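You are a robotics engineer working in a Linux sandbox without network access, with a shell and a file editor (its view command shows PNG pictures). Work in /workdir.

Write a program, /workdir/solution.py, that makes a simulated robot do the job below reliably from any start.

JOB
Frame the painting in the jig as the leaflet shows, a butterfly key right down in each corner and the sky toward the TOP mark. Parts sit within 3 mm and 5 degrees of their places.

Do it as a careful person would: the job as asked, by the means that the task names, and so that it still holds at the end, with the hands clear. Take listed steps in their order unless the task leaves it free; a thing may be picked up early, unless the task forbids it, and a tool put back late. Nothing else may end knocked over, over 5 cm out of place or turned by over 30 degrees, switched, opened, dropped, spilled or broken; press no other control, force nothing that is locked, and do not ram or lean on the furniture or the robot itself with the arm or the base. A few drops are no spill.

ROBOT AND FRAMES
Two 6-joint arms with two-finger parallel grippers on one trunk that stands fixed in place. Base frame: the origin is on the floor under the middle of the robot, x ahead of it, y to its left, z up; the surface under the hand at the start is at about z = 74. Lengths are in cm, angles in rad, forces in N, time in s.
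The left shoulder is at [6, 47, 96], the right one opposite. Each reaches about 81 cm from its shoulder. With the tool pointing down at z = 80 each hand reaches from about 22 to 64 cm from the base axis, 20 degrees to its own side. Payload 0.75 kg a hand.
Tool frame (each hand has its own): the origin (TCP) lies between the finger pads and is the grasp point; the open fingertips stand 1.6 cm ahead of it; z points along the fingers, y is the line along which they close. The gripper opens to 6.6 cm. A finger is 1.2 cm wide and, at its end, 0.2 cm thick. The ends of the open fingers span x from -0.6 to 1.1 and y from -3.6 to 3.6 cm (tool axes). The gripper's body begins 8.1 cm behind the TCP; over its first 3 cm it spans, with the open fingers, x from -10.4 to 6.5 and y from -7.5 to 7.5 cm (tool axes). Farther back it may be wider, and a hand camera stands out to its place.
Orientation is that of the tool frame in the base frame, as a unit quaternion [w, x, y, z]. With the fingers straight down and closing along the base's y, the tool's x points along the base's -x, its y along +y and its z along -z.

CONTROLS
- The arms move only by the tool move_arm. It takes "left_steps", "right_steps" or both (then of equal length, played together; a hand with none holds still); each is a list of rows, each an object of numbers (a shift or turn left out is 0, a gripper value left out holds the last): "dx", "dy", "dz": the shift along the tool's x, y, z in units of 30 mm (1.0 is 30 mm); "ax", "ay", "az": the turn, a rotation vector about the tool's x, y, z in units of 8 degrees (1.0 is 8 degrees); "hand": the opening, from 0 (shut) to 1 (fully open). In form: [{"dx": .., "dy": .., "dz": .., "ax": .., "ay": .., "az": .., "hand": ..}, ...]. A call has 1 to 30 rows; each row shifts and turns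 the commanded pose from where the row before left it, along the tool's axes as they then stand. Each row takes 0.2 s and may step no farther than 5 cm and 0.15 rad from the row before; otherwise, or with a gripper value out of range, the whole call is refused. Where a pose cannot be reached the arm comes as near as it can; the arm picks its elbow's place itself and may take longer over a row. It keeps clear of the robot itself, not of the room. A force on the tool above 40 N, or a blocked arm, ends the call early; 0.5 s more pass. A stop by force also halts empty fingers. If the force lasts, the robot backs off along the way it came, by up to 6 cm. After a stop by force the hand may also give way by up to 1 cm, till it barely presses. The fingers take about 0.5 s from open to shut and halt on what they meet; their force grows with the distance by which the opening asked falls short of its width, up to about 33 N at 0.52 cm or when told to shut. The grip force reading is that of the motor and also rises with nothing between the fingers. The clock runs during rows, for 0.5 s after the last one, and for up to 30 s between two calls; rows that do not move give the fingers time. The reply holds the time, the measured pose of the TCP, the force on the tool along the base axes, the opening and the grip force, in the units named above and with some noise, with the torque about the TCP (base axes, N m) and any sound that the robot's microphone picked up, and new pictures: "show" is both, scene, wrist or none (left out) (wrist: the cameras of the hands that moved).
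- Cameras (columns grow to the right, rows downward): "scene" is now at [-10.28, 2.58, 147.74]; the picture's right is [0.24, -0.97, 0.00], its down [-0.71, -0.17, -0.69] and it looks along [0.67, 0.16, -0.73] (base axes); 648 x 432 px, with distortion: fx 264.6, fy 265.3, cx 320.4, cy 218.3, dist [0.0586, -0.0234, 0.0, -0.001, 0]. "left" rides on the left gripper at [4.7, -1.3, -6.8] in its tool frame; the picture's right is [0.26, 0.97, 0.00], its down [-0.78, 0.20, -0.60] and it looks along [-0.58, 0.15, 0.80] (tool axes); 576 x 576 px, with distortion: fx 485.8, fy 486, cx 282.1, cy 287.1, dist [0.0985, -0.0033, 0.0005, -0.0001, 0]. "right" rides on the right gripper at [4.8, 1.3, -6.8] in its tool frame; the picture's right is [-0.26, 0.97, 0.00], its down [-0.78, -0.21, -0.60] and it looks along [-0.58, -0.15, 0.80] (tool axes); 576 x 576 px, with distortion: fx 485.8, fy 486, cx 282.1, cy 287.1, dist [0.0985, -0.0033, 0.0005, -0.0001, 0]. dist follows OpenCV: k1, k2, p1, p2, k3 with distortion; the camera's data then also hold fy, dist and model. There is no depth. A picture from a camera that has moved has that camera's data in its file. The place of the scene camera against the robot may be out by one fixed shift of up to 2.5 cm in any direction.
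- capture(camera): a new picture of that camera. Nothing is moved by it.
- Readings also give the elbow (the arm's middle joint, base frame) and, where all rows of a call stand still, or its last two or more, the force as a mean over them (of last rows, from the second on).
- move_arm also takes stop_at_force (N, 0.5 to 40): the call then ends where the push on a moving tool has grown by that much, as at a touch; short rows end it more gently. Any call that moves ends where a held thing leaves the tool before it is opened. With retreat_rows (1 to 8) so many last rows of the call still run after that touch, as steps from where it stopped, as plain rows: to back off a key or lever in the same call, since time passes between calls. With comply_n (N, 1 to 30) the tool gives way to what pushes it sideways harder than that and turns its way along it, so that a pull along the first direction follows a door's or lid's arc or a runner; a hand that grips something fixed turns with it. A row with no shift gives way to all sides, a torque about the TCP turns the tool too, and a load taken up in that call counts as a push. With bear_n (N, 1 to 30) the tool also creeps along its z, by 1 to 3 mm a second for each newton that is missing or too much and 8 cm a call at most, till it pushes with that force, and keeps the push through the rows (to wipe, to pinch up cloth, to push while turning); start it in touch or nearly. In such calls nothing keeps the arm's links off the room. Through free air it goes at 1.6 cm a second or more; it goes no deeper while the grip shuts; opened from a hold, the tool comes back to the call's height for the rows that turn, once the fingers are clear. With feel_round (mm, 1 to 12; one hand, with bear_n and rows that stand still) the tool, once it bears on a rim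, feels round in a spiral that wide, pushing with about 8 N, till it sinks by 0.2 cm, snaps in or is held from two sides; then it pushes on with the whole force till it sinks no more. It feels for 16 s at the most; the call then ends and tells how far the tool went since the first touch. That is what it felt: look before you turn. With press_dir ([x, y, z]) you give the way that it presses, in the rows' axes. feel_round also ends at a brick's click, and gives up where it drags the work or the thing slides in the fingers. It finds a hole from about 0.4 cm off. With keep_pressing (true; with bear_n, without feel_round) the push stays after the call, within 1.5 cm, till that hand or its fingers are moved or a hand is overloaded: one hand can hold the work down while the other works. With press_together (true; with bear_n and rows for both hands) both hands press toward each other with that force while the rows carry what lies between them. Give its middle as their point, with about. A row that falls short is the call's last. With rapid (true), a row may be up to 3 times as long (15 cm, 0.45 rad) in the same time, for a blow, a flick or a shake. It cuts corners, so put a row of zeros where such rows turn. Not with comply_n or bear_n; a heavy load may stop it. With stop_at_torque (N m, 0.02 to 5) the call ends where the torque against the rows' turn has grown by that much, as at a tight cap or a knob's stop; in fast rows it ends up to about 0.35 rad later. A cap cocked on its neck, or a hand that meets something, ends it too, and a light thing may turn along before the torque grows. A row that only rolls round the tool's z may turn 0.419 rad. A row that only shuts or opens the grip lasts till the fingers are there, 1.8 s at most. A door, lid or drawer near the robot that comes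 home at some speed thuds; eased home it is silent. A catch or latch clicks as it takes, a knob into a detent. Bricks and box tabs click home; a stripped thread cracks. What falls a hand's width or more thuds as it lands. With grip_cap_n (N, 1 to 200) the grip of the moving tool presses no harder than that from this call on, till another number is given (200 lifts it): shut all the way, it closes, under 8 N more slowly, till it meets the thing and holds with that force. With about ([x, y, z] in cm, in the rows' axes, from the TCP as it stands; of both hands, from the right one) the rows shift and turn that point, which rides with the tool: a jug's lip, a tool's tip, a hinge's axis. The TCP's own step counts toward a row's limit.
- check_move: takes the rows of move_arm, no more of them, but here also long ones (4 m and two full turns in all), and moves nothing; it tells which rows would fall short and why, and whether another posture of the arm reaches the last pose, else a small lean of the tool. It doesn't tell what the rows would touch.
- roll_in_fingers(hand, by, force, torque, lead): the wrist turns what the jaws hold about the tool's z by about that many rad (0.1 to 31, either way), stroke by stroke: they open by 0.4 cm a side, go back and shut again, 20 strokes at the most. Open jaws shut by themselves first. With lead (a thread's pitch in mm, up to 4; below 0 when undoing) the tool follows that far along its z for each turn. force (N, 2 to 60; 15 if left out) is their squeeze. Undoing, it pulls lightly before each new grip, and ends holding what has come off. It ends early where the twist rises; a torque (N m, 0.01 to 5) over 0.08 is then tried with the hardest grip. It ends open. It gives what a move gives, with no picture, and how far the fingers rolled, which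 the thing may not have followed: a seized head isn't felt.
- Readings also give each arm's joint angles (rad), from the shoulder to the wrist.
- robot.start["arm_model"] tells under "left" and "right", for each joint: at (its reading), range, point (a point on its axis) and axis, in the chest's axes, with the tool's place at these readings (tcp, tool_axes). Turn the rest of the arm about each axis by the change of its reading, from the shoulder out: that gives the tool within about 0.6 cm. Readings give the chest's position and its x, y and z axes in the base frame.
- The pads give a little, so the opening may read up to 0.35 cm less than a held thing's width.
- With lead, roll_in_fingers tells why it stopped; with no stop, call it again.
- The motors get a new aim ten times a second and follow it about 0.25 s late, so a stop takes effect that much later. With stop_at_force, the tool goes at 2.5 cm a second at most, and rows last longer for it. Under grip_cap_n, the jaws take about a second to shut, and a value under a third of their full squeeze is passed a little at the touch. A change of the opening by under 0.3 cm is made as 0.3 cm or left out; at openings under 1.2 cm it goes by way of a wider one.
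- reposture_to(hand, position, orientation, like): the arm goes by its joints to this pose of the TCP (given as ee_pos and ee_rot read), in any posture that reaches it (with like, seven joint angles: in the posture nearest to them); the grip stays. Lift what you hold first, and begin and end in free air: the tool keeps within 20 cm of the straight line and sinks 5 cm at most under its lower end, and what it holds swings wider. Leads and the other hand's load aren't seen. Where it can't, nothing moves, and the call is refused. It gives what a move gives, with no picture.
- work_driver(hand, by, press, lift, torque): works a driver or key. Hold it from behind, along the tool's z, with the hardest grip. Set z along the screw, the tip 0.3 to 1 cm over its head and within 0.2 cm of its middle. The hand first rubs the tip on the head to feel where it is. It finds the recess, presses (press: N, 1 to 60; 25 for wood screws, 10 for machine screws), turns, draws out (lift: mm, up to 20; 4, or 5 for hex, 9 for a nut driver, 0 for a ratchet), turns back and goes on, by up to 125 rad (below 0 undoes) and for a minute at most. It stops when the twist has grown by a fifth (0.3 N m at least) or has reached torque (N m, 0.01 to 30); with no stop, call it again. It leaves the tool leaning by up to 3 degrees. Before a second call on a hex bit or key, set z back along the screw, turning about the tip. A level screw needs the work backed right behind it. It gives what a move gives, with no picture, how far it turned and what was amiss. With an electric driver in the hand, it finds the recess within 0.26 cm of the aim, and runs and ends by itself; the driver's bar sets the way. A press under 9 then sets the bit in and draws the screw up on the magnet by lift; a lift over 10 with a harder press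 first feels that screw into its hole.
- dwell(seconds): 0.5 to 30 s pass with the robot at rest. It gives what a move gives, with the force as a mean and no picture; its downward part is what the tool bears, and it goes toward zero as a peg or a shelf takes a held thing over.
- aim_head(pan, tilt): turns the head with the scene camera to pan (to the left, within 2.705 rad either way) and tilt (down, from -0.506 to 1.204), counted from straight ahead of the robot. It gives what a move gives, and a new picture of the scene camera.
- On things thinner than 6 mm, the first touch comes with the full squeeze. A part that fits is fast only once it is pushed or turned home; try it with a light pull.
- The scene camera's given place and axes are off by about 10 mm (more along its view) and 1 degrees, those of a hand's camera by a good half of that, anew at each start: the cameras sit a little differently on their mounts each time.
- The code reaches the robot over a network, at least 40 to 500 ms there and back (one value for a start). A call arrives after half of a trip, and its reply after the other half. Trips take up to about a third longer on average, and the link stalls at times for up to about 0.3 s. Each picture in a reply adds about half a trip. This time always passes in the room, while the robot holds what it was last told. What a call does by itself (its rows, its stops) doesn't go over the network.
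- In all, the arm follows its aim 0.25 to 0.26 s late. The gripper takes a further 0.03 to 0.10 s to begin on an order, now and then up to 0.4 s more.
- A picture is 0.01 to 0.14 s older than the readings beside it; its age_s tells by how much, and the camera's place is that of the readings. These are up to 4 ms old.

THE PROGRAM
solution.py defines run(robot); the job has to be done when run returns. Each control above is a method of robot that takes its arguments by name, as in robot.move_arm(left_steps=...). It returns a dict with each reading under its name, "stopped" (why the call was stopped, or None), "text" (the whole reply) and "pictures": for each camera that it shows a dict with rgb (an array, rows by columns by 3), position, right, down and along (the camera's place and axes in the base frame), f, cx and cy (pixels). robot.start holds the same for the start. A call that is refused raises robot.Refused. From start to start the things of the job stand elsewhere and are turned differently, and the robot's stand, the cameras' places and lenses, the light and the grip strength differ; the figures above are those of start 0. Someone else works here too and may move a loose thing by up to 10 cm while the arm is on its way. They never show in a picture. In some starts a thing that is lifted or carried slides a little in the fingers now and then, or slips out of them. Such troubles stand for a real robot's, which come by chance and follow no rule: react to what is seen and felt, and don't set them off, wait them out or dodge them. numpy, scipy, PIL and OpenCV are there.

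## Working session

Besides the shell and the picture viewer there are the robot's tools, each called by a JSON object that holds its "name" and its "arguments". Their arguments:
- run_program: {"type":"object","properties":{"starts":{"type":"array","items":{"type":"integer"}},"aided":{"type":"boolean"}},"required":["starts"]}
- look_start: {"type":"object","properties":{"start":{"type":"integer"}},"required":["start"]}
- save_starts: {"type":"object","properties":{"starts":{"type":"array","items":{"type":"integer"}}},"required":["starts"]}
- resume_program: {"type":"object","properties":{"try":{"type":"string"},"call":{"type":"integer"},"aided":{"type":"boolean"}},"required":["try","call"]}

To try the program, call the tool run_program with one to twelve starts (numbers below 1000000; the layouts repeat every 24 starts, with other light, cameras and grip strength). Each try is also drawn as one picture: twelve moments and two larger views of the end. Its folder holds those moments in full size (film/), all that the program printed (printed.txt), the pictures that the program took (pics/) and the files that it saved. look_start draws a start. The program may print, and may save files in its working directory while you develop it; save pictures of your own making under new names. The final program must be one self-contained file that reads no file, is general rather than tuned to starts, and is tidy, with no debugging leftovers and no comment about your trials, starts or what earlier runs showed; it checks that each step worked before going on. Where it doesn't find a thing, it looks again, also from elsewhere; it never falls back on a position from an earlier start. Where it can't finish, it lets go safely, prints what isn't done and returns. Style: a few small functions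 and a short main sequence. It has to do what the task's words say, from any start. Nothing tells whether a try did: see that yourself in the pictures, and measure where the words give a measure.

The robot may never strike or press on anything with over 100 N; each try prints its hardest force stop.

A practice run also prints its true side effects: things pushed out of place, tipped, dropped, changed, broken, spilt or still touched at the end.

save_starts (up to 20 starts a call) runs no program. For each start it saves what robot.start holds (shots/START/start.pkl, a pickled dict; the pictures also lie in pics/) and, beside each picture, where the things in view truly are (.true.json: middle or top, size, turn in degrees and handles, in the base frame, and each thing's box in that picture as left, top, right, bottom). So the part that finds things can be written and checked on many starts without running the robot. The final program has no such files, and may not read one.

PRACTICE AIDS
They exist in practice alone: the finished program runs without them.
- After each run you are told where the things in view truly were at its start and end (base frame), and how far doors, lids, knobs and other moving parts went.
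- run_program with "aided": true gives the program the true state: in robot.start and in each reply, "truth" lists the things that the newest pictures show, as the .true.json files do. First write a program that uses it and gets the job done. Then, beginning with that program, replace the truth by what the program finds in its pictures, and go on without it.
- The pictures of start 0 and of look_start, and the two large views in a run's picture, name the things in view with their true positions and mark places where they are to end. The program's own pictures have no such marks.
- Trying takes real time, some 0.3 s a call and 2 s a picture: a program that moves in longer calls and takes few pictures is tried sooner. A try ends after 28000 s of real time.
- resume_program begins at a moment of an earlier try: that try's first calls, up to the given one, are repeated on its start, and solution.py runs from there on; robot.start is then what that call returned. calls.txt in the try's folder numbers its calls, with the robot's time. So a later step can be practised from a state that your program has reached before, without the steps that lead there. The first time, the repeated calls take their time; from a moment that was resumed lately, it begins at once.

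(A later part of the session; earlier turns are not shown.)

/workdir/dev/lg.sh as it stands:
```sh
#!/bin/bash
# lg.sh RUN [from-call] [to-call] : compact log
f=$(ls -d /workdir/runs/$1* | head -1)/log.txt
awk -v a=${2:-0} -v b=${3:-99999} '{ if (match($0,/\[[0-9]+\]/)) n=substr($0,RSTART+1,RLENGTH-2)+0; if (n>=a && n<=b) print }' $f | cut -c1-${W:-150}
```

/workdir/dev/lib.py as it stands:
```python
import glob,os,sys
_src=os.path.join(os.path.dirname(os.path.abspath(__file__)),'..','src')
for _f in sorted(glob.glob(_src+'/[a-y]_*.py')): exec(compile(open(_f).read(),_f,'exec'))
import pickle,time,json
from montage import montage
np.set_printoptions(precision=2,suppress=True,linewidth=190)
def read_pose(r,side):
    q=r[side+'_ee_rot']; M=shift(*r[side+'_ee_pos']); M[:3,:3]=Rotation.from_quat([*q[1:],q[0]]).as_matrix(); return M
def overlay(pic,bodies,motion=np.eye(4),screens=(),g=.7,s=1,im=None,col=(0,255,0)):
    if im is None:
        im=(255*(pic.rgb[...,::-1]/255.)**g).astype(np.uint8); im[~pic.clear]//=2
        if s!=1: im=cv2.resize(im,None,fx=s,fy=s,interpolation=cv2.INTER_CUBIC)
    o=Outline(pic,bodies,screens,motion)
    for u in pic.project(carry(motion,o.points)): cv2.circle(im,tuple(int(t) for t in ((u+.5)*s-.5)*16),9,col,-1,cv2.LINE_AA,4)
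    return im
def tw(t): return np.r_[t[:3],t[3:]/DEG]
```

```bash
cd /workdir; W=210 dev/lg.sh 028_start44 | grep "####\|pick \|put \|STOP\|TROUBLE\|misfit\|push_rail\|line_up\|SOUND\|let_go" | head -90
```

```text
[26] #### fill top rail t=54 real=63
[35] pick left rail (41.77 26.28 74.00 y39.4 t0.0) tilt -35 x 1.2 w 3.0
  [37] TROUBLE the rail is not where it was
[39] pick left rail (46.82 27.68 74.00 y40.3 t0.0) tilt -35 x -0.2 w 3.0
[47] put top rail (55.62 -0.01 75.20 y112.5 t0.0)
  [61] =line_up (55.75 0.01 76.30 y112.7 t0.5) truth [([53.7, -3.1, 77.3], 112.0, 1)]
  [62] let_go (55.66 -0.02 75.22 y112.5 t0.2)
[69] =misfit [7.05 0.08] off (-0.36 3.58 -0.03 y21.9 t0.9) [([53.7, -3.2, 76.1], 112.0, 0)]
[69] push_rail (55.78 -0.00 75.20 y112.5 t0.0)
[81] =misfit [0.16 0.  ] off (0.13 -0.05 -0.06 y0.0 t0.4) [([57.2, -1.9, 76.1], 90.0, 0)]
[81] #### fill bottom rail t=175 real=223
[81] pick left rail (42.32 13.59 74.00 y-2.2 t0.0) tilt -10 x -1.3 w 3.0
[92] put bottom rail (41.25 0.22 75.20 y-89.5 t0.0)
      [99] STOP stopped in row 5 (left hand): the held thing left the tool; the commanded pose is now the measured one ["left joints allow a turn about the tool's z of: [5.411, -0.524]", 'stopped in row 5 (left
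      [100] TROUBLE the left arm was stopped: stopped in row 5 (left hand): the held thing left the tool; the commanded pose is now the measured one
    [100] TROUBLE the left arm was stopped: stopped in row 5 (left hand): the held thing left the tool; the commanded pose is now the measured one
  [100] TROUBLE the left arm was stopped: stopped in row 5 (left hand): the held thing left the tool; the commanded pose is now the measured one
[104] pick left rail (54.64 29.02 74.00 y-90.1 t0.0) tilt -18 x 4.7 w 3.0
[114] put bottom rail (41.25 0.22 75.20 y-89.5 t0.0)
    [150] TROUBLE the rail cannot be lined up
  [150] TROUBLE the rail cannot be lined up
[152] put table (35.00 2.00 74.00 y75.0 t0.0)
  [162] =line_up (34.88 2.20 74.94 y74.7 t0.4) truth []
  [163] let_go (34.99 1.98 74.01 y75.0 t0.1)
[165] pick right rail (34.99 1.98 74.00 y75.0 t0.0) tilt -10 x -1.5 w 3.0
[177] put bottom rail (41.25 0.22 75.20 y-89.5 t0.0)
    [214] TROUBLE the rail cannot be lined up
  [214] TROUBLE the rail cannot be lined up
[216] put table (35.00 -4.00 74.00 y90.0 t0.0)
  [223] =line_up (34.96 -3.89 74.86 y89.5 t0.4) truth [([32.6, -6.1, 75.8], 89.0, 1)]
  [224] let_go (35.00 -3.93 74.03 y89.9 t0.2)
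[226] pick right rail (35.00 -3.93 74.00 y89.9 t0.0) tilt -10 x -0.1 w 3.0
[235] put bottom rail (41.25 0.22 75.20 y-89.5 t0.0)
      [270] STOP stopped in row 8 (right hand): the force on the tool passed its limit at 43 N (the readings are from after the stop); the commanded pose is now the measured one ["right joints allow a turn abou
      [271] TROUBLE the right arm was stopped: stopped in row 8 (right hand): the force on the tool passed its limit at 43 N (the readings are from after the stop); the commanded pose is now the measured one
    [271] TROUBLE the right arm was stopped: stopped in row 8 (right hand): the force on the tool passed its limit at 43 N (the readings are from after the stop); the commanded pose is now the measured one
  [271] TROUBLE the right arm was stopped: stopped in row 8 (right hand): the force on the tool passed its limit at 43 N (the readings are from after the stop); the commanded pose is now the measured one
[273] put table (35.00 -2.00 74.00 y75.0 t0.0)
  [281] =line_up (35.04 -1.98 74.95 y74.6 t0.2) truth [([32.8, -3.6, 75.9], 74.0, 2)]
  [282] let_go (35.00 -2.01 73.97 y74.9 t0.4)
[284] pick right rail (35.00 -2.01 74.00 y74.9 t0.0) tilt -10 x -0.1 w 3.0
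[293] put bottom rail (41.25 0.22 75.20 y-89.5 t0.0)
      [328] STOP stopped in row 8 (right hand): the force on the tool passed its limit at 44 N (the readings are from after the stop); the commanded pose is now the measured one ["right joints allow a turn abou
      [329] TROUBLE the right arm was stopped: stopped in row 8 (right hand): the force on the tool passed its limit at 44 N (the readings are from after the stop); the commanded pose is now the measured one
    [329] TROUBLE the right arm was stopped: stopped in row 8 (right hand): the force on the tool passed its limit at 44 N (the readings are from after the stop); the commanded pose is now the measured one
  [329] TROUBLE the right arm was stopped: stopped in row 8 (right hand): the force on the tool passed its limit at 44 N (the readings are from after the stop); the commanded pose is now the measured one
[331] put table (35.00 -0.00 74.00 y75.0 t0.0)
  [338] =line_up (35.06 0.07 74.99 y75.1 t0.4) truth [([32.8, -1.5, 75.9], 75.0, 1)]
  [339] let_go (34.98 0.01 74.02 y75.4 t1.1)
[341] pick right rail (34.98 0.01 74.00 y75.4 t0.0) tilt -10 x -0.1 w 3.0
[351] put bottom rail (41.25 0.22 75.20 y-89.5 t0.0)
      [386] STOP stopped in row 8 (right hand): the force on the tool passed its limit at 46 N (the readings are from after the stop); the commanded pose is now the measured one ["right joints allow a turn abou
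      [387] TROUBLE the right arm was stopped: stopped in row 8 (right hand): the force on the tool passed its limit at 46 N (the readings are from after the stop); the commanded pose is now the measured one
    [387] TROUBLE the right arm was stopped: stopped in row 8 (right hand): the force on the tool passed its limit at 46 N (the readings are from after the stop); the commanded pose is now the measured one
  [387] TROUBLE the right arm was stopped: stopped in row 8 (right hand): the force on the tool passed its limit at 46 N (the readings are from after the stop); the commanded pose is now the measured one
[389] put table (37.00 -2.00 74.00 y90.0 t0.0)
  [397] =line_up (37.00 -1.84 74.97 y89.3 t0.5) truth [([34.6, -4.2, 75.9], 89.0, 3)]
  [398] let_go (37.02 -1.82 74.07 y89.8 t0.5)
[400] pick right rail (37.02 -1.82 74.00 y89.8 t0.0) tilt -10 x -0.1 w 3.0
[409] put bottom rail (41.25 0.22 75.20 y-89.5 t0.0)
    [444] TROUBLE the rail cannot be lined up
  [444] TROUBLE the rail cannot be lined up
[446] put table (37.00 0.00 74.00 y90.0 t0.0)
  [455] =line_up (37.16 -0.06 75.02 y90.0 t0.6) truth [([34.8, -2.3, 76.0], 90.0, 2)]
  [456] let_go (37.01 -0.09 74.00 y90.4 t0.4)
[458] pick right rail (37.01 -0.09 74.00 y90.4 t0.0) tilt -10 x -0.1 w 3.0
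[474] put bottom rail (41.25 0.22 75.20 y-89.5 t0.0)
    [508] TROUBLE the rail cannot be lined up
  [508] TROUBLE the rail cannot be lined up
[510] put table (35.00 -0.00 74.00 y105.0 t0.0)
  [517] =line_up (35.01 0.11 74.92 y104.7 t0.7) truth [([32.8, -2.7, 75.8], 104.0, 1)]
  [518] let_go (35.04 0.10 74.00 y104.9 t0.0)
[520] pick right rail (35.04 0.10 74.00 y104.9 t0.0) tilt -10 x -0.1 w 3.0
[529] put bottom rail (41.25 0.22 75.20 y-89.5 t0.0)
  [543] =line_up (41.17 0.21 76.24 y-89.7 t0.5) truth [([43.2, -1.9, 77.1], -90.0, 1)]
  [544] let_go (41.34 0.26 75.20 y-89.6 t0.4)
[548] =misfit [0.1  0.03] off (-0.09 0.01 -0.04 y-0.1 t0.6) [([43.3, -1.9, 76.1], -90.0, 0)]
[548] #### fill left rail t=984 real=1233
[551] pick left rail (40.02 42.31 74.00 y178.8 t0.0) tilt -23 x 1.3 w 4.4
  [561] STOP stopped in row 4 (left hand): the held thing left the tool; the commanded pose is now the measured one ["left joints allow a turn about the tool's z of: [1.396, -4.538]", 'stops so far: 3, the hard
  [562] TROUBLE the left arm was stopped: stopped in row 4 (left hand): the held thing left the tool; the commanded pose is now the measured one
[566] pick left rail (40.61 42.28 74.00 y175.1 t0.0) tilt -17 x 0.1 w 4.4
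  [576] STOP stopped in row 4 (left hand): the held thing left the tool; the commanded pose is now the measured one ["left joints allow a turn about the tool's z of: [3.316, -2.618]", 'stops so far: 3, the hard
  [577] TROUBLE the left arm was stopped: stopped in row 4 (left hand): the held thing left the tool; the commanded pose is now the measured one
[581] pick left rail (40.47 42.45 74.00 y176.8 t0.0) tilt -23 x 1.3 w 4.4
  [590] STOP stopped in row 4 (left hand): the held thing left the tool; the commanded pose is now the measured one ["left joints allow a turn about the tool's z of: [1.396, -4.538]", 'stops so far: 3, the hard
  [591] TROUBLE the left arm was stopped: stopped in row 4 (left hand): the held thing left the tool; the commanded pose is now the measured one
[595] pick left rail (41.15 41.56 74.00 y174.2 t0.0) tilt -10 x -1.5 w 3.0
[604] put left rail (50.22 9.35 75.20 y-179.5 t0.0)
    [606] STOP stopped in row 6 (left hand): the held thing left the tool; the commanded pose is now the measured one ["left joints allow a turn about the tool's z of: [0.175, -5.934]", 'stops so far: 3, the ha
```

```bash
cd /workdir; W=190 dev/lg.sh 028_start38 183 232 | grep -v route | head -150
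```

```text
  [183] =align JRRRR pic183 s0.63 n687 d[-0.22  0.1  -0.31] r[-0.8  0.2  0.1]
  [183] =align J pic183 s0.66 n379 d[ 0.1  -0.03  0.07] r[-0.3 -0.2 -0. ]
  [183] =align R pic183 s0.84 n54 d[-0.19  0.04 -0.01] r[ 0.  0. -0.]
  [183] =align R pic183 s0.89 n177 d[ 0.13 -0.12  0.04] r[ 0.1 -0.  -0.2]
  [183] =align R pic183 s0.85 n56 d[-0.2   0.02  0.  ] r[ 0.   0.  -0.1]
  [183] =align R pic183 s0.73 n235 d[ 0.11 -0.07  0.  ] r[ 0.   0.  -0.5]
  [183] =spot barn panel 0.09@40,-17,-75 0.05@45,-24,-45 0.05@45,-18,-135 0.04@50,-30,45
  [183] =spot spruce panel 0.13@40,-17,-75 0.05@48,-21,15 0.04@45,-15,60 0.03@61,-22,-120
  [183] =spot rail 0.42@40,-15,160 0.41@40,-22,-50 0.32@42,-14,-170 0.27@49,-25,-110
  [183] =spot key 0.79@52,-20,0 0.56@60,-22,0 0.52@62,-16,0 0.42@43,-22,0
    [183] =align K pic183 s0.66 n116 d[ 0.62 -0.29  0.01] r[  0.    0.  -28.7]
    [183] =align K pic183 s0.29 n118 d[-0.29 -0.42 -0.01] r[ 0.   0.  16.5]
    [183] =align K pic183 s0.30 n117 d[-0.29 -0.43 -0.  ] r[  0.    0.  -12.3]
    [183] =align K pic183 s0.28 n117 d[0.19 0.46 0.  ] r[  0.    0.  -14.3]
    [183] =align K pic183 s0.20 n109 d[-0.06 -0.76  0.01] r[-0.  -0.  -1.3]
    [183] =align K pic183 s0.68 n117 d[ 0.62 -0.29  0.  ] r[0.  0.  1.3]
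  [183] =check_part True (52.82 -20.29 74.00 y151.3 t0.0)
    [183] =align K pic183 s0.26 n142 d[-0.2  -0.26  0.01] r[-0.  -0.   1.6]
    [183] =align K pic183 s0.35 n143 d[-0.08  0.39 -0.01] r[ 0.   0.  50.8]
    [183] =align K pic183 s0.62 n146 d[ 0.51  0.32 -0.03] r[ 0.   0.1 18.9]
    [183] =align K pic183 s0.62 n147 d[ 0.51  0.32 -0.03] r[  0.    0.1 -10.9]
    [183] =align K pic183 s0.27 n143 d[-0.33  0.31 -0.01] r[  0.   0. -19.]
    [183] =align K pic183 s0.29 n144 d[ 0.9  -0.51  0.01] r[-0.   0.   4.9]
  [183] =check_part True (60.31 -22.08 74.00 y78.9 t0.0)
    [183] =align K pic183 s0.43 n76 d[ 1.37 -0.45  0.01] r[-0.  -0.  11.9]
    [183] =align K pic183 s0.49 n66 d[0.81 0.8  0.02] r[ 0.  -0.   5.7]
    [183] =align K pic183 s0.49 n66 d[0.81 0.81 0.01] r[  0.   -0.  -23.6]
    [183] =align K pic183 s0.25 n131 d[-0.1  -0.16 -0.02] r[ 0.   0.  -1.9]
    [183] =align K pic183 s0.58 n100 d[ 0.61 -0.02 -0.02] r[-0.   0.  -4.7]
    [183] =align K pic183 s0.23 n137 d[-0.13 -0.18 -0.  ] r[-0.   0.   0.2]
    [183] =stands_out True in 0.51 (0.16) out 0.00
  [183] =check_part True (62.21 -16.02 74.00 y115.3 t0.0)
    [183] =align K pic183 s0.20 n152 d[-2.14  2.91  0.02] r[-0.   0.  16.3]
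    [183] =align K pic183 s0.20 n132 d[-1.25  0.85  0.  ] r[ 0.   0.  -8.9]
    [183] =align K pic183 s0.18 n150 d[-1.07  2.57  0.01] r[0.  0.  5.3]
    [183] =align K pic183 s0.26 n142 d[-1.3   2.67  0.  ] r[ 0.   0.  21.4]
    [183] =align K pic183 s0.26 n140 d[-1.31  2.66  0.01] r[ 0.   0.  -8.3]
    [183] =align K pic183 s0.16 n135 d[ 0.48  0.26 -0.  ] r[  0.   -0.  -19.3]
  [183] =check_part False (42.80 -21.80 74.00 y0.0 t0.0)
[183] =inspect b?[ 45.2 -33.2] k?[57.6 45.4] k?[ 72.8 -37.6] k[ 52.8 -20.3] k[ 60.3 -22.1] k[ 62.2 -16. ] s?[ 37.6 -23.2]
[183] inspect [57.6  45.4  74.88]
[183] =inspect b?[ 45.2 -33.2] k?[ 72.8 -37.6] k[ 52.8 -20.3] k[ 60.3 -22.1] k[ 62.2 -16. ] s?[ 37.6 -23.2]
[183] inspect [ 72.8  -37.6   74.88]
[183] =inspect b?[ 45.2 -33.2] k[ 52.8 -20.3] k[ 60.3 -22.1] k[ 62.2 -16. ] s?[ 37.6 -23.2]
[183] pick right key (52.82 -20.29 74.00 y151.3 t0.0) tilt -18 x -0.1 w 1.0
  [185] =align JRRRR pic185 s0.69 n692 d[ 0.02  0.01 -0.05] r[-0.6  0.  -0. ]
  [185] =align J pic185 s0.69 n459 d[ 0.02 -0.   -0.03] r[-0.4  0.1 -0. ]
  [185] =align R pic185 s0.76 n178 d[ 0.02 -0.04  0.01] r[ 0.1 -0.   0.3]
  [185] =align R pic185 s0.62 n238 d[ 0.02 -0.01  0.  ] r[ 0.   0.  -0.1]
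    [185] =align K pic185 s0.59 n140 d[ 0.    0.01 -0.  ] r[ 0.  -0.   0.2]
  [185] =check_part True (52.82 -20.28 74.00 y151.4 t0.0)
  [187] =to r 3.2 off [0.11 0.31 0.37] [ 0.2 -0.4  0.6] F[-2. -1.  2.]
  [188] =align JRRRR pic188 s0.71 n466 d[ 0.03 -0.05 -0.04] r[-0.8  0.  -0. ]
  [188] =align J pic188 s0.77 n309 d[ 0.02 -0.03 -0.03] r[-0.5  0.1 -0. ]
  [188] =align R pic188 s0.75 n155 d[-0.01  0.07 -0.05] r[-0.5 -0.1  0.4]
  [188] =align R pic188 s0.65 n156 d[-0.04  0.04  0.  ] r[0.  0.  0.5]
    [188] =align K pic188 s0.55 n172 d[ 0.    0.   -0.03] r[-0.   0.   0.1]
  [188] =check_part True (52.83 -20.28 74.00 y151.6 t0.0)
  [189] =to r 1.1 off [-0.07 -0.2  -0.11] [ 0.   0.1 -0.3] F[-4. -3.  2.]
  [191] =to r 1.1 off [-0.11  0.01 -0.15] [-0.2  0.4 -0.1] F[-5. -3.  1.]
  [191] on r 1.1 off [-0.11  0.01 -0.15] [-0.2  0.4 -0.1] F[-5. -3.  1.]
  [192] =on r 0.0 off [-0.   -0.04  0.1 ] [-0.2  0.3 -0.2] F[-7. -3.  2.]
  [193] =fingers_to 0.00 -> 0.97
  [194] =fingers_to 1.57 -> 1.56
  [195] =fingers_to 0.00 -> 0.97
[196] put top right key (54.15 -10.83 75.80 y-134.5 t0.0)
  [197] =align K pic197 s0.56 n162 d[ 0.01  0.01 -0.03] r[-0.4 -0.4  0.1]
  [197] =align K pic197 s0.54 n166 d[ 0.04  0.04 -0.15] r[ 0.1 -3.  -1.2]
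  [197] =align K pic197 s0.56 n158 d[0.02 0.05 0.14] r[ 4.4  0.4 -0.5]
  [197] =align JRRRR pic197 s0.76 n135 d[ 0.12 -0.05 -0.01] r[-0.2 -0.1 -0.1]
  [200] =align K pic200 s0.58 n158 d[0.03 0.04 0.01] r[-1.2  0.9  0.2]
  [200] =align K pic200 s0.57 n155 d[0.03 0.04 0.04] r[-0.7  2.2  0.1]
  [200] =align K pic200 s0.59 n158 d[0.04 0.03 0.03] r[-1.3  1.3  0.6]
  [200] =align JRRRR pic200 s0.58 n536 d[-0.18 -0.05 -0.11] r[-0.3  0.3 -0.1]
  [200] =align J pic200 s0.80 n236 d[0.14 0.01 0.09] r[ 0.1 -0.6  0. ]
  [200] =align R pic200 s0.84 n217 d[-0.22  0.03 -0.17] r[-0.3  0.1 -0.1]
  [200] =align R pic200 s0.94 n24 d[0.   0.02 0.  ] r[ 0.  -0.  -0.3]
  [200] =align R pic200 s0.67 n261 d[-0.18  0.03  0.  ] r[ 0.   0.  -0.3]
  [200] =align R pic200 s0.90 n23 d[0.01 0.02 0.  ] r[ 0.   0.  -0.2]
  [202] =to r 2.1 off [ 0.13 -0.18  0.22] [ 0.  -0.1 -0. ] F[2. 0. 2.]
  [203] =align K pic203 s0.59 n158 d[0.04 0.04 0.01] r[-1.   0.9  0.5]
  [203] =align K pic203 s0.59 n158 d[0.04 0.04 0.04] r[-1.2  1.3  0.6]
  [203] =align K pic203 s0.59 n158 d[0.04 0.04 0.04] r[-1.2  1.3  0.7]
  [203] =align JRRRR pic203 s0.69 n621 d[-0.02 -0.02 -0.08] r[-0.1 -0.4  0.1]
  [203] =align J pic203 s0.77 n282 d[-0.01 -0.   -0.  ] r[ 0.  -0.3  0. ]
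  [203] =align R pic203 s0.75 n212 d[-0.02 -0.01 -0.1 ] r[-0.1 -0.1  0.2]
  [203] =align R pic203 s0.76 n47 d[ 0.15  0.02 -0.05] r[-0.  -0.1 -0.4]
  [203] =align R pic203 s0.63 n286 d[ 0.01 -0.01  0.  ] r[ 0.   0.  -0.2]
  [203] =align R pic203 s0.69 n45 d[ 0.02 -0.01  0.  ] r[ 0.  0. -0.]
    [204] =to r 0.9 off [-0.03 -0.02 -0.01] [-0.2 -0.1 -0.2] F[1. 1. 2.]
    [205] =align K pic205 s0.57 n156 d[0.04 0.04 0.01] r[-0.6  1.4  0.2]
    [205] =align K pic205 s0.59 n156 d[ 0.08 -0.    0.05] r[-2.4  0.3  0.4]
    [205] =align K pic205 s0.58 n154 d[0.04 0.05 0.07] r[-0.6  2.2  0.2]
    [205] =align JRRRR pic205 s0.66 n626 d[ 0.   -0.02 -0.05] r[-0.1 -0.2  0. ]
    [205] =align J pic205 s0.73 n306 d[ 0.   -0.01  0.  ] r[ 0.  -0.1 -0. ]
    [205] =align R pic205 s0.70 n199 d[-0.02  0.02 -0.07] r[-0.1 -0.1  0.3]
    [205] =align R pic205 s0.80 n47 d[ 0.03 -0.02 -0.03] r[-0. -0. -0.]
    [205] =align R pic205 s0.63 n269 d[-0.01  0.03  0.  ] r[0.  0.  0.1]
    [205] =align R pic205 s0.72 n55 d[ 0.03 -0.01  0.  ] r[ 0.  0. -0.]
    [207] =to r 0.9 off [ 0.01 -0.04 -0.02] [0.  0.1 0.2] F[1. 1. 0.]
    [208] =align K pic208 s0.58 n155 d[0.04 0.04 0.01] r[-0.7  1.4  0.3]
    [208] =align K pic208 s0.58 n158 d[0.03 0.05 0.04] r[-0.7  2.   0.2]
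    [208] =align K pic208 s0.58 n158 d[0.03 0.05 0.05] r[-0.7  2.1  0.2]
    [208] =align JRRRR pic208 s0.66 n622 d[-0.01 -0.   -0.08] r[-0.2 -0.1  0. ]
    [208] =align J pic208 s0.72 n307 d[-0.    0.01 -0.01] r[ 0.  -0.1  0. ]
    [208] =align R pic208 s0.71 n193 d[-0.01 -0.   -0.07] r[-0.1 -0.1  0.1]
    [208] =align R pic208 s0.75 n43 d[ 0.01 -0.01 -0.03] r[-0.  -0.  -0.2]
    [208] =align R pic208 s0.64 n266 d[-0.  0.  0.] r[0. 0. 0.]
    [208] =align R pic208 s0.66 n54 d[ 0.08 -0.02  0.  ] r[ 0.   0.  -0.1]
    [210] =to r 0.9 off [-0.05  0.01 -0.24] [-0.2  0.1 -0. ] F[2. 2. 1.]
    [211] =align K pic211 s0.57 n157 d[0.05 0.04 0.01] r[-0.8  1.2  0.3]
    [211] =align K pic211 s0.60 n157 d[0.16 0.04 0.16] r[ 0.1 -1.5 -0.6]
    [211] =align K pic211 s0.62 n156 d[ 0.11 -0.03  0.04] r[-3.4 -1.   0.5]
    [211] =align JRRRR pic211 s0.66 n613 d[-0.   -0.01 -0.04] r[-0.1 -0.2  0. ]
    [211] =align J pic211 s0.73 n302 d[-0.    0.01  0.03] r[ 0. -0. -0.]
    [211] =align R pic211 s0.70 n194 d[-0.01 -0.01 -0.05] r[-0.  -0.1  0.1]
    [211] =align R pic211 s0.73 n48 d[ 0.01 -0.02 -0.02] r[-0.  -0.  -0.1]
    [211] =align R pic211 s0.63 n258 d[ 0. -0.  0.] r[ 0.  0. -0.]
    [211] =align R pic211 s0.66 n53 d[ 0.01 -0.    0.  ] r[ 0.   0.  -0.2]
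    [213] =to r 0.9 off [0.04 0.02 0.01] [-0.3 -0.2  0.2] F[-0. -2.  1.]
    [214] =align K pic214 s0.63 n151 d[ 0.01 -0.02 -0.  ] r[-0.6 -0.4 -0.1]
    [214] =align K pic214 s0.65 n156 d[ 0.02 -0.02 -0.  ] r[-0.9 -0.8 -0. ]
    [214] =align K pic214 s0.65 n156 d[ 0.02 -0.02 -0.  ] r[-0.9 -0.9 -0. ]
    [214] =align JRRRR pic214 s0.60 n564 d[0.02 0.02 0.17] r[ 0.8 -0.  -0. ]
    [214] =align J pic214 s0.77 n258 d[ 0.01  0.01 -0.01] r[-0.  -0.1  0. ]
    [214] =align R pic214 s0.71 n192 d[-0.08  0.05 -0.07] r[-0.1 -0.1 -0.2]
    [214] =align R pic214 s0.75 n33 d[-0.09 -0.03  0.  ] r[ 0.   0.  -0.4]
    [214] =align R pic214 s0.60 n257 d[-0.06 -0.03  0.  ] r[ 0.   0.  -0.3]
    [214] =align R pic214 s0.75 n34 d[-0.08 -0.04  0.  ] r[ 0.   0.  -0.3]
    [216] =to r 0.9 off [-0.05  0.01 -0.01] [-0.2 -0.  -0.1] F[2. 0. 2.]
    [217] =align K pic217 s0.59 n152 d[0. 0. 0.] r[-0.1 -0.1 -0. ]
    [217] =align K pic217 s0.64 n158 d[ 0.08 -0.08  0.03] r[-3.  -2.6 -0.5]
    [217] =align K pic217 s0.67 n158 d[ 0.1  -0.1   0.03] r[-3.7 -3.4 -0.5]
    [217] =align JRRRR pic217 s0.65 n585 d[ 0.02 -0.04 -0.05] r[-0.  -0.1  0. ]
    [217] =align J pic217 s0.75 n267 d[ 0.02 -0.02 -0.01] r[-0. -0. -0.]
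    [217] =align R pic217 s0.70 n194 d[-0.01 -0.03 -0.05] r[-0.  -0.1  0.1]
    [217] =align R pic217 s0.84 n38 d[-0.1  -0.02 -0.  ] r[-0.   0.  -0.5]
    [217] =align R pic217 s0.62 n272 d[ 0.01 -0.02  0.  ] r[ 0.   0.  -0.1]
    [217] =align R pic217 s0.79 n42 d[-0.1  -0.02  0.  ] r[ 0.   0.  -0.5]
    [219] =to r 0.9 off [ 0.13 -0.01  0.08] [ 0.  -0.2  0. ] F[1. 0. 2.]
    [220] =align K pic220 s0.65 n159 d[ 0.02 -0.02  0.01] r[-0.6 -0.4 -0.1]
    [220] =align K pic220 s0.65 n159 d[ 0.02 -0.02  0.01] r[-0.7 -0.6 -0. ]
    [220] =align JRRRR pic220 s0.61 n627 d[ 0.01 -0.02 -0.01] r[-0.1 -0.1  0. ]
    [220] =align J pic220 s0.70 n318 d[ 0.01 -0.02  0.  ] r[-0.  -0.1 -0. ]
    [220] =align R pic220 s0.72 n189 d[-0.02  0.04 -0.04] r[-0.  -0.1  0.3]
    [220] =align R pic220 s0.82 n31 d[-0.08 -0.03  0.01] r[-0.   0.  -0.4]
    [220] =align R pic220 s0.58 n268 d[-0.01  0.02  0.  ] r[0.  0.  0.1]
    [220] =align R pic220 s0.81 n31 d[-0.07 -0.03  0.  ] r[ 0.   0.  -0.3]
    [222] =to r 0.9 off [-0.05 -0.05 -0.05] [ 0.1  0.1 -0. ] F[2. 1. 1.]
    [223] =align K pic223 s0.63 n160 d[ 0.01 -0.01  0.01] r[-0.3 -0.2 -0. ]
```

```bash
cd /workdir; python3 dev/show.py 028_start38 188 197 223 289 324 343 c=70 s=4 w=K o=K cols=3; cp dev/m.png dev/m2.png; python3 dev/show.py 028_start38 188 197 223 289 324 343 c=70 s=4 w=K o=0 cols=3
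```

```text
(no output)
```

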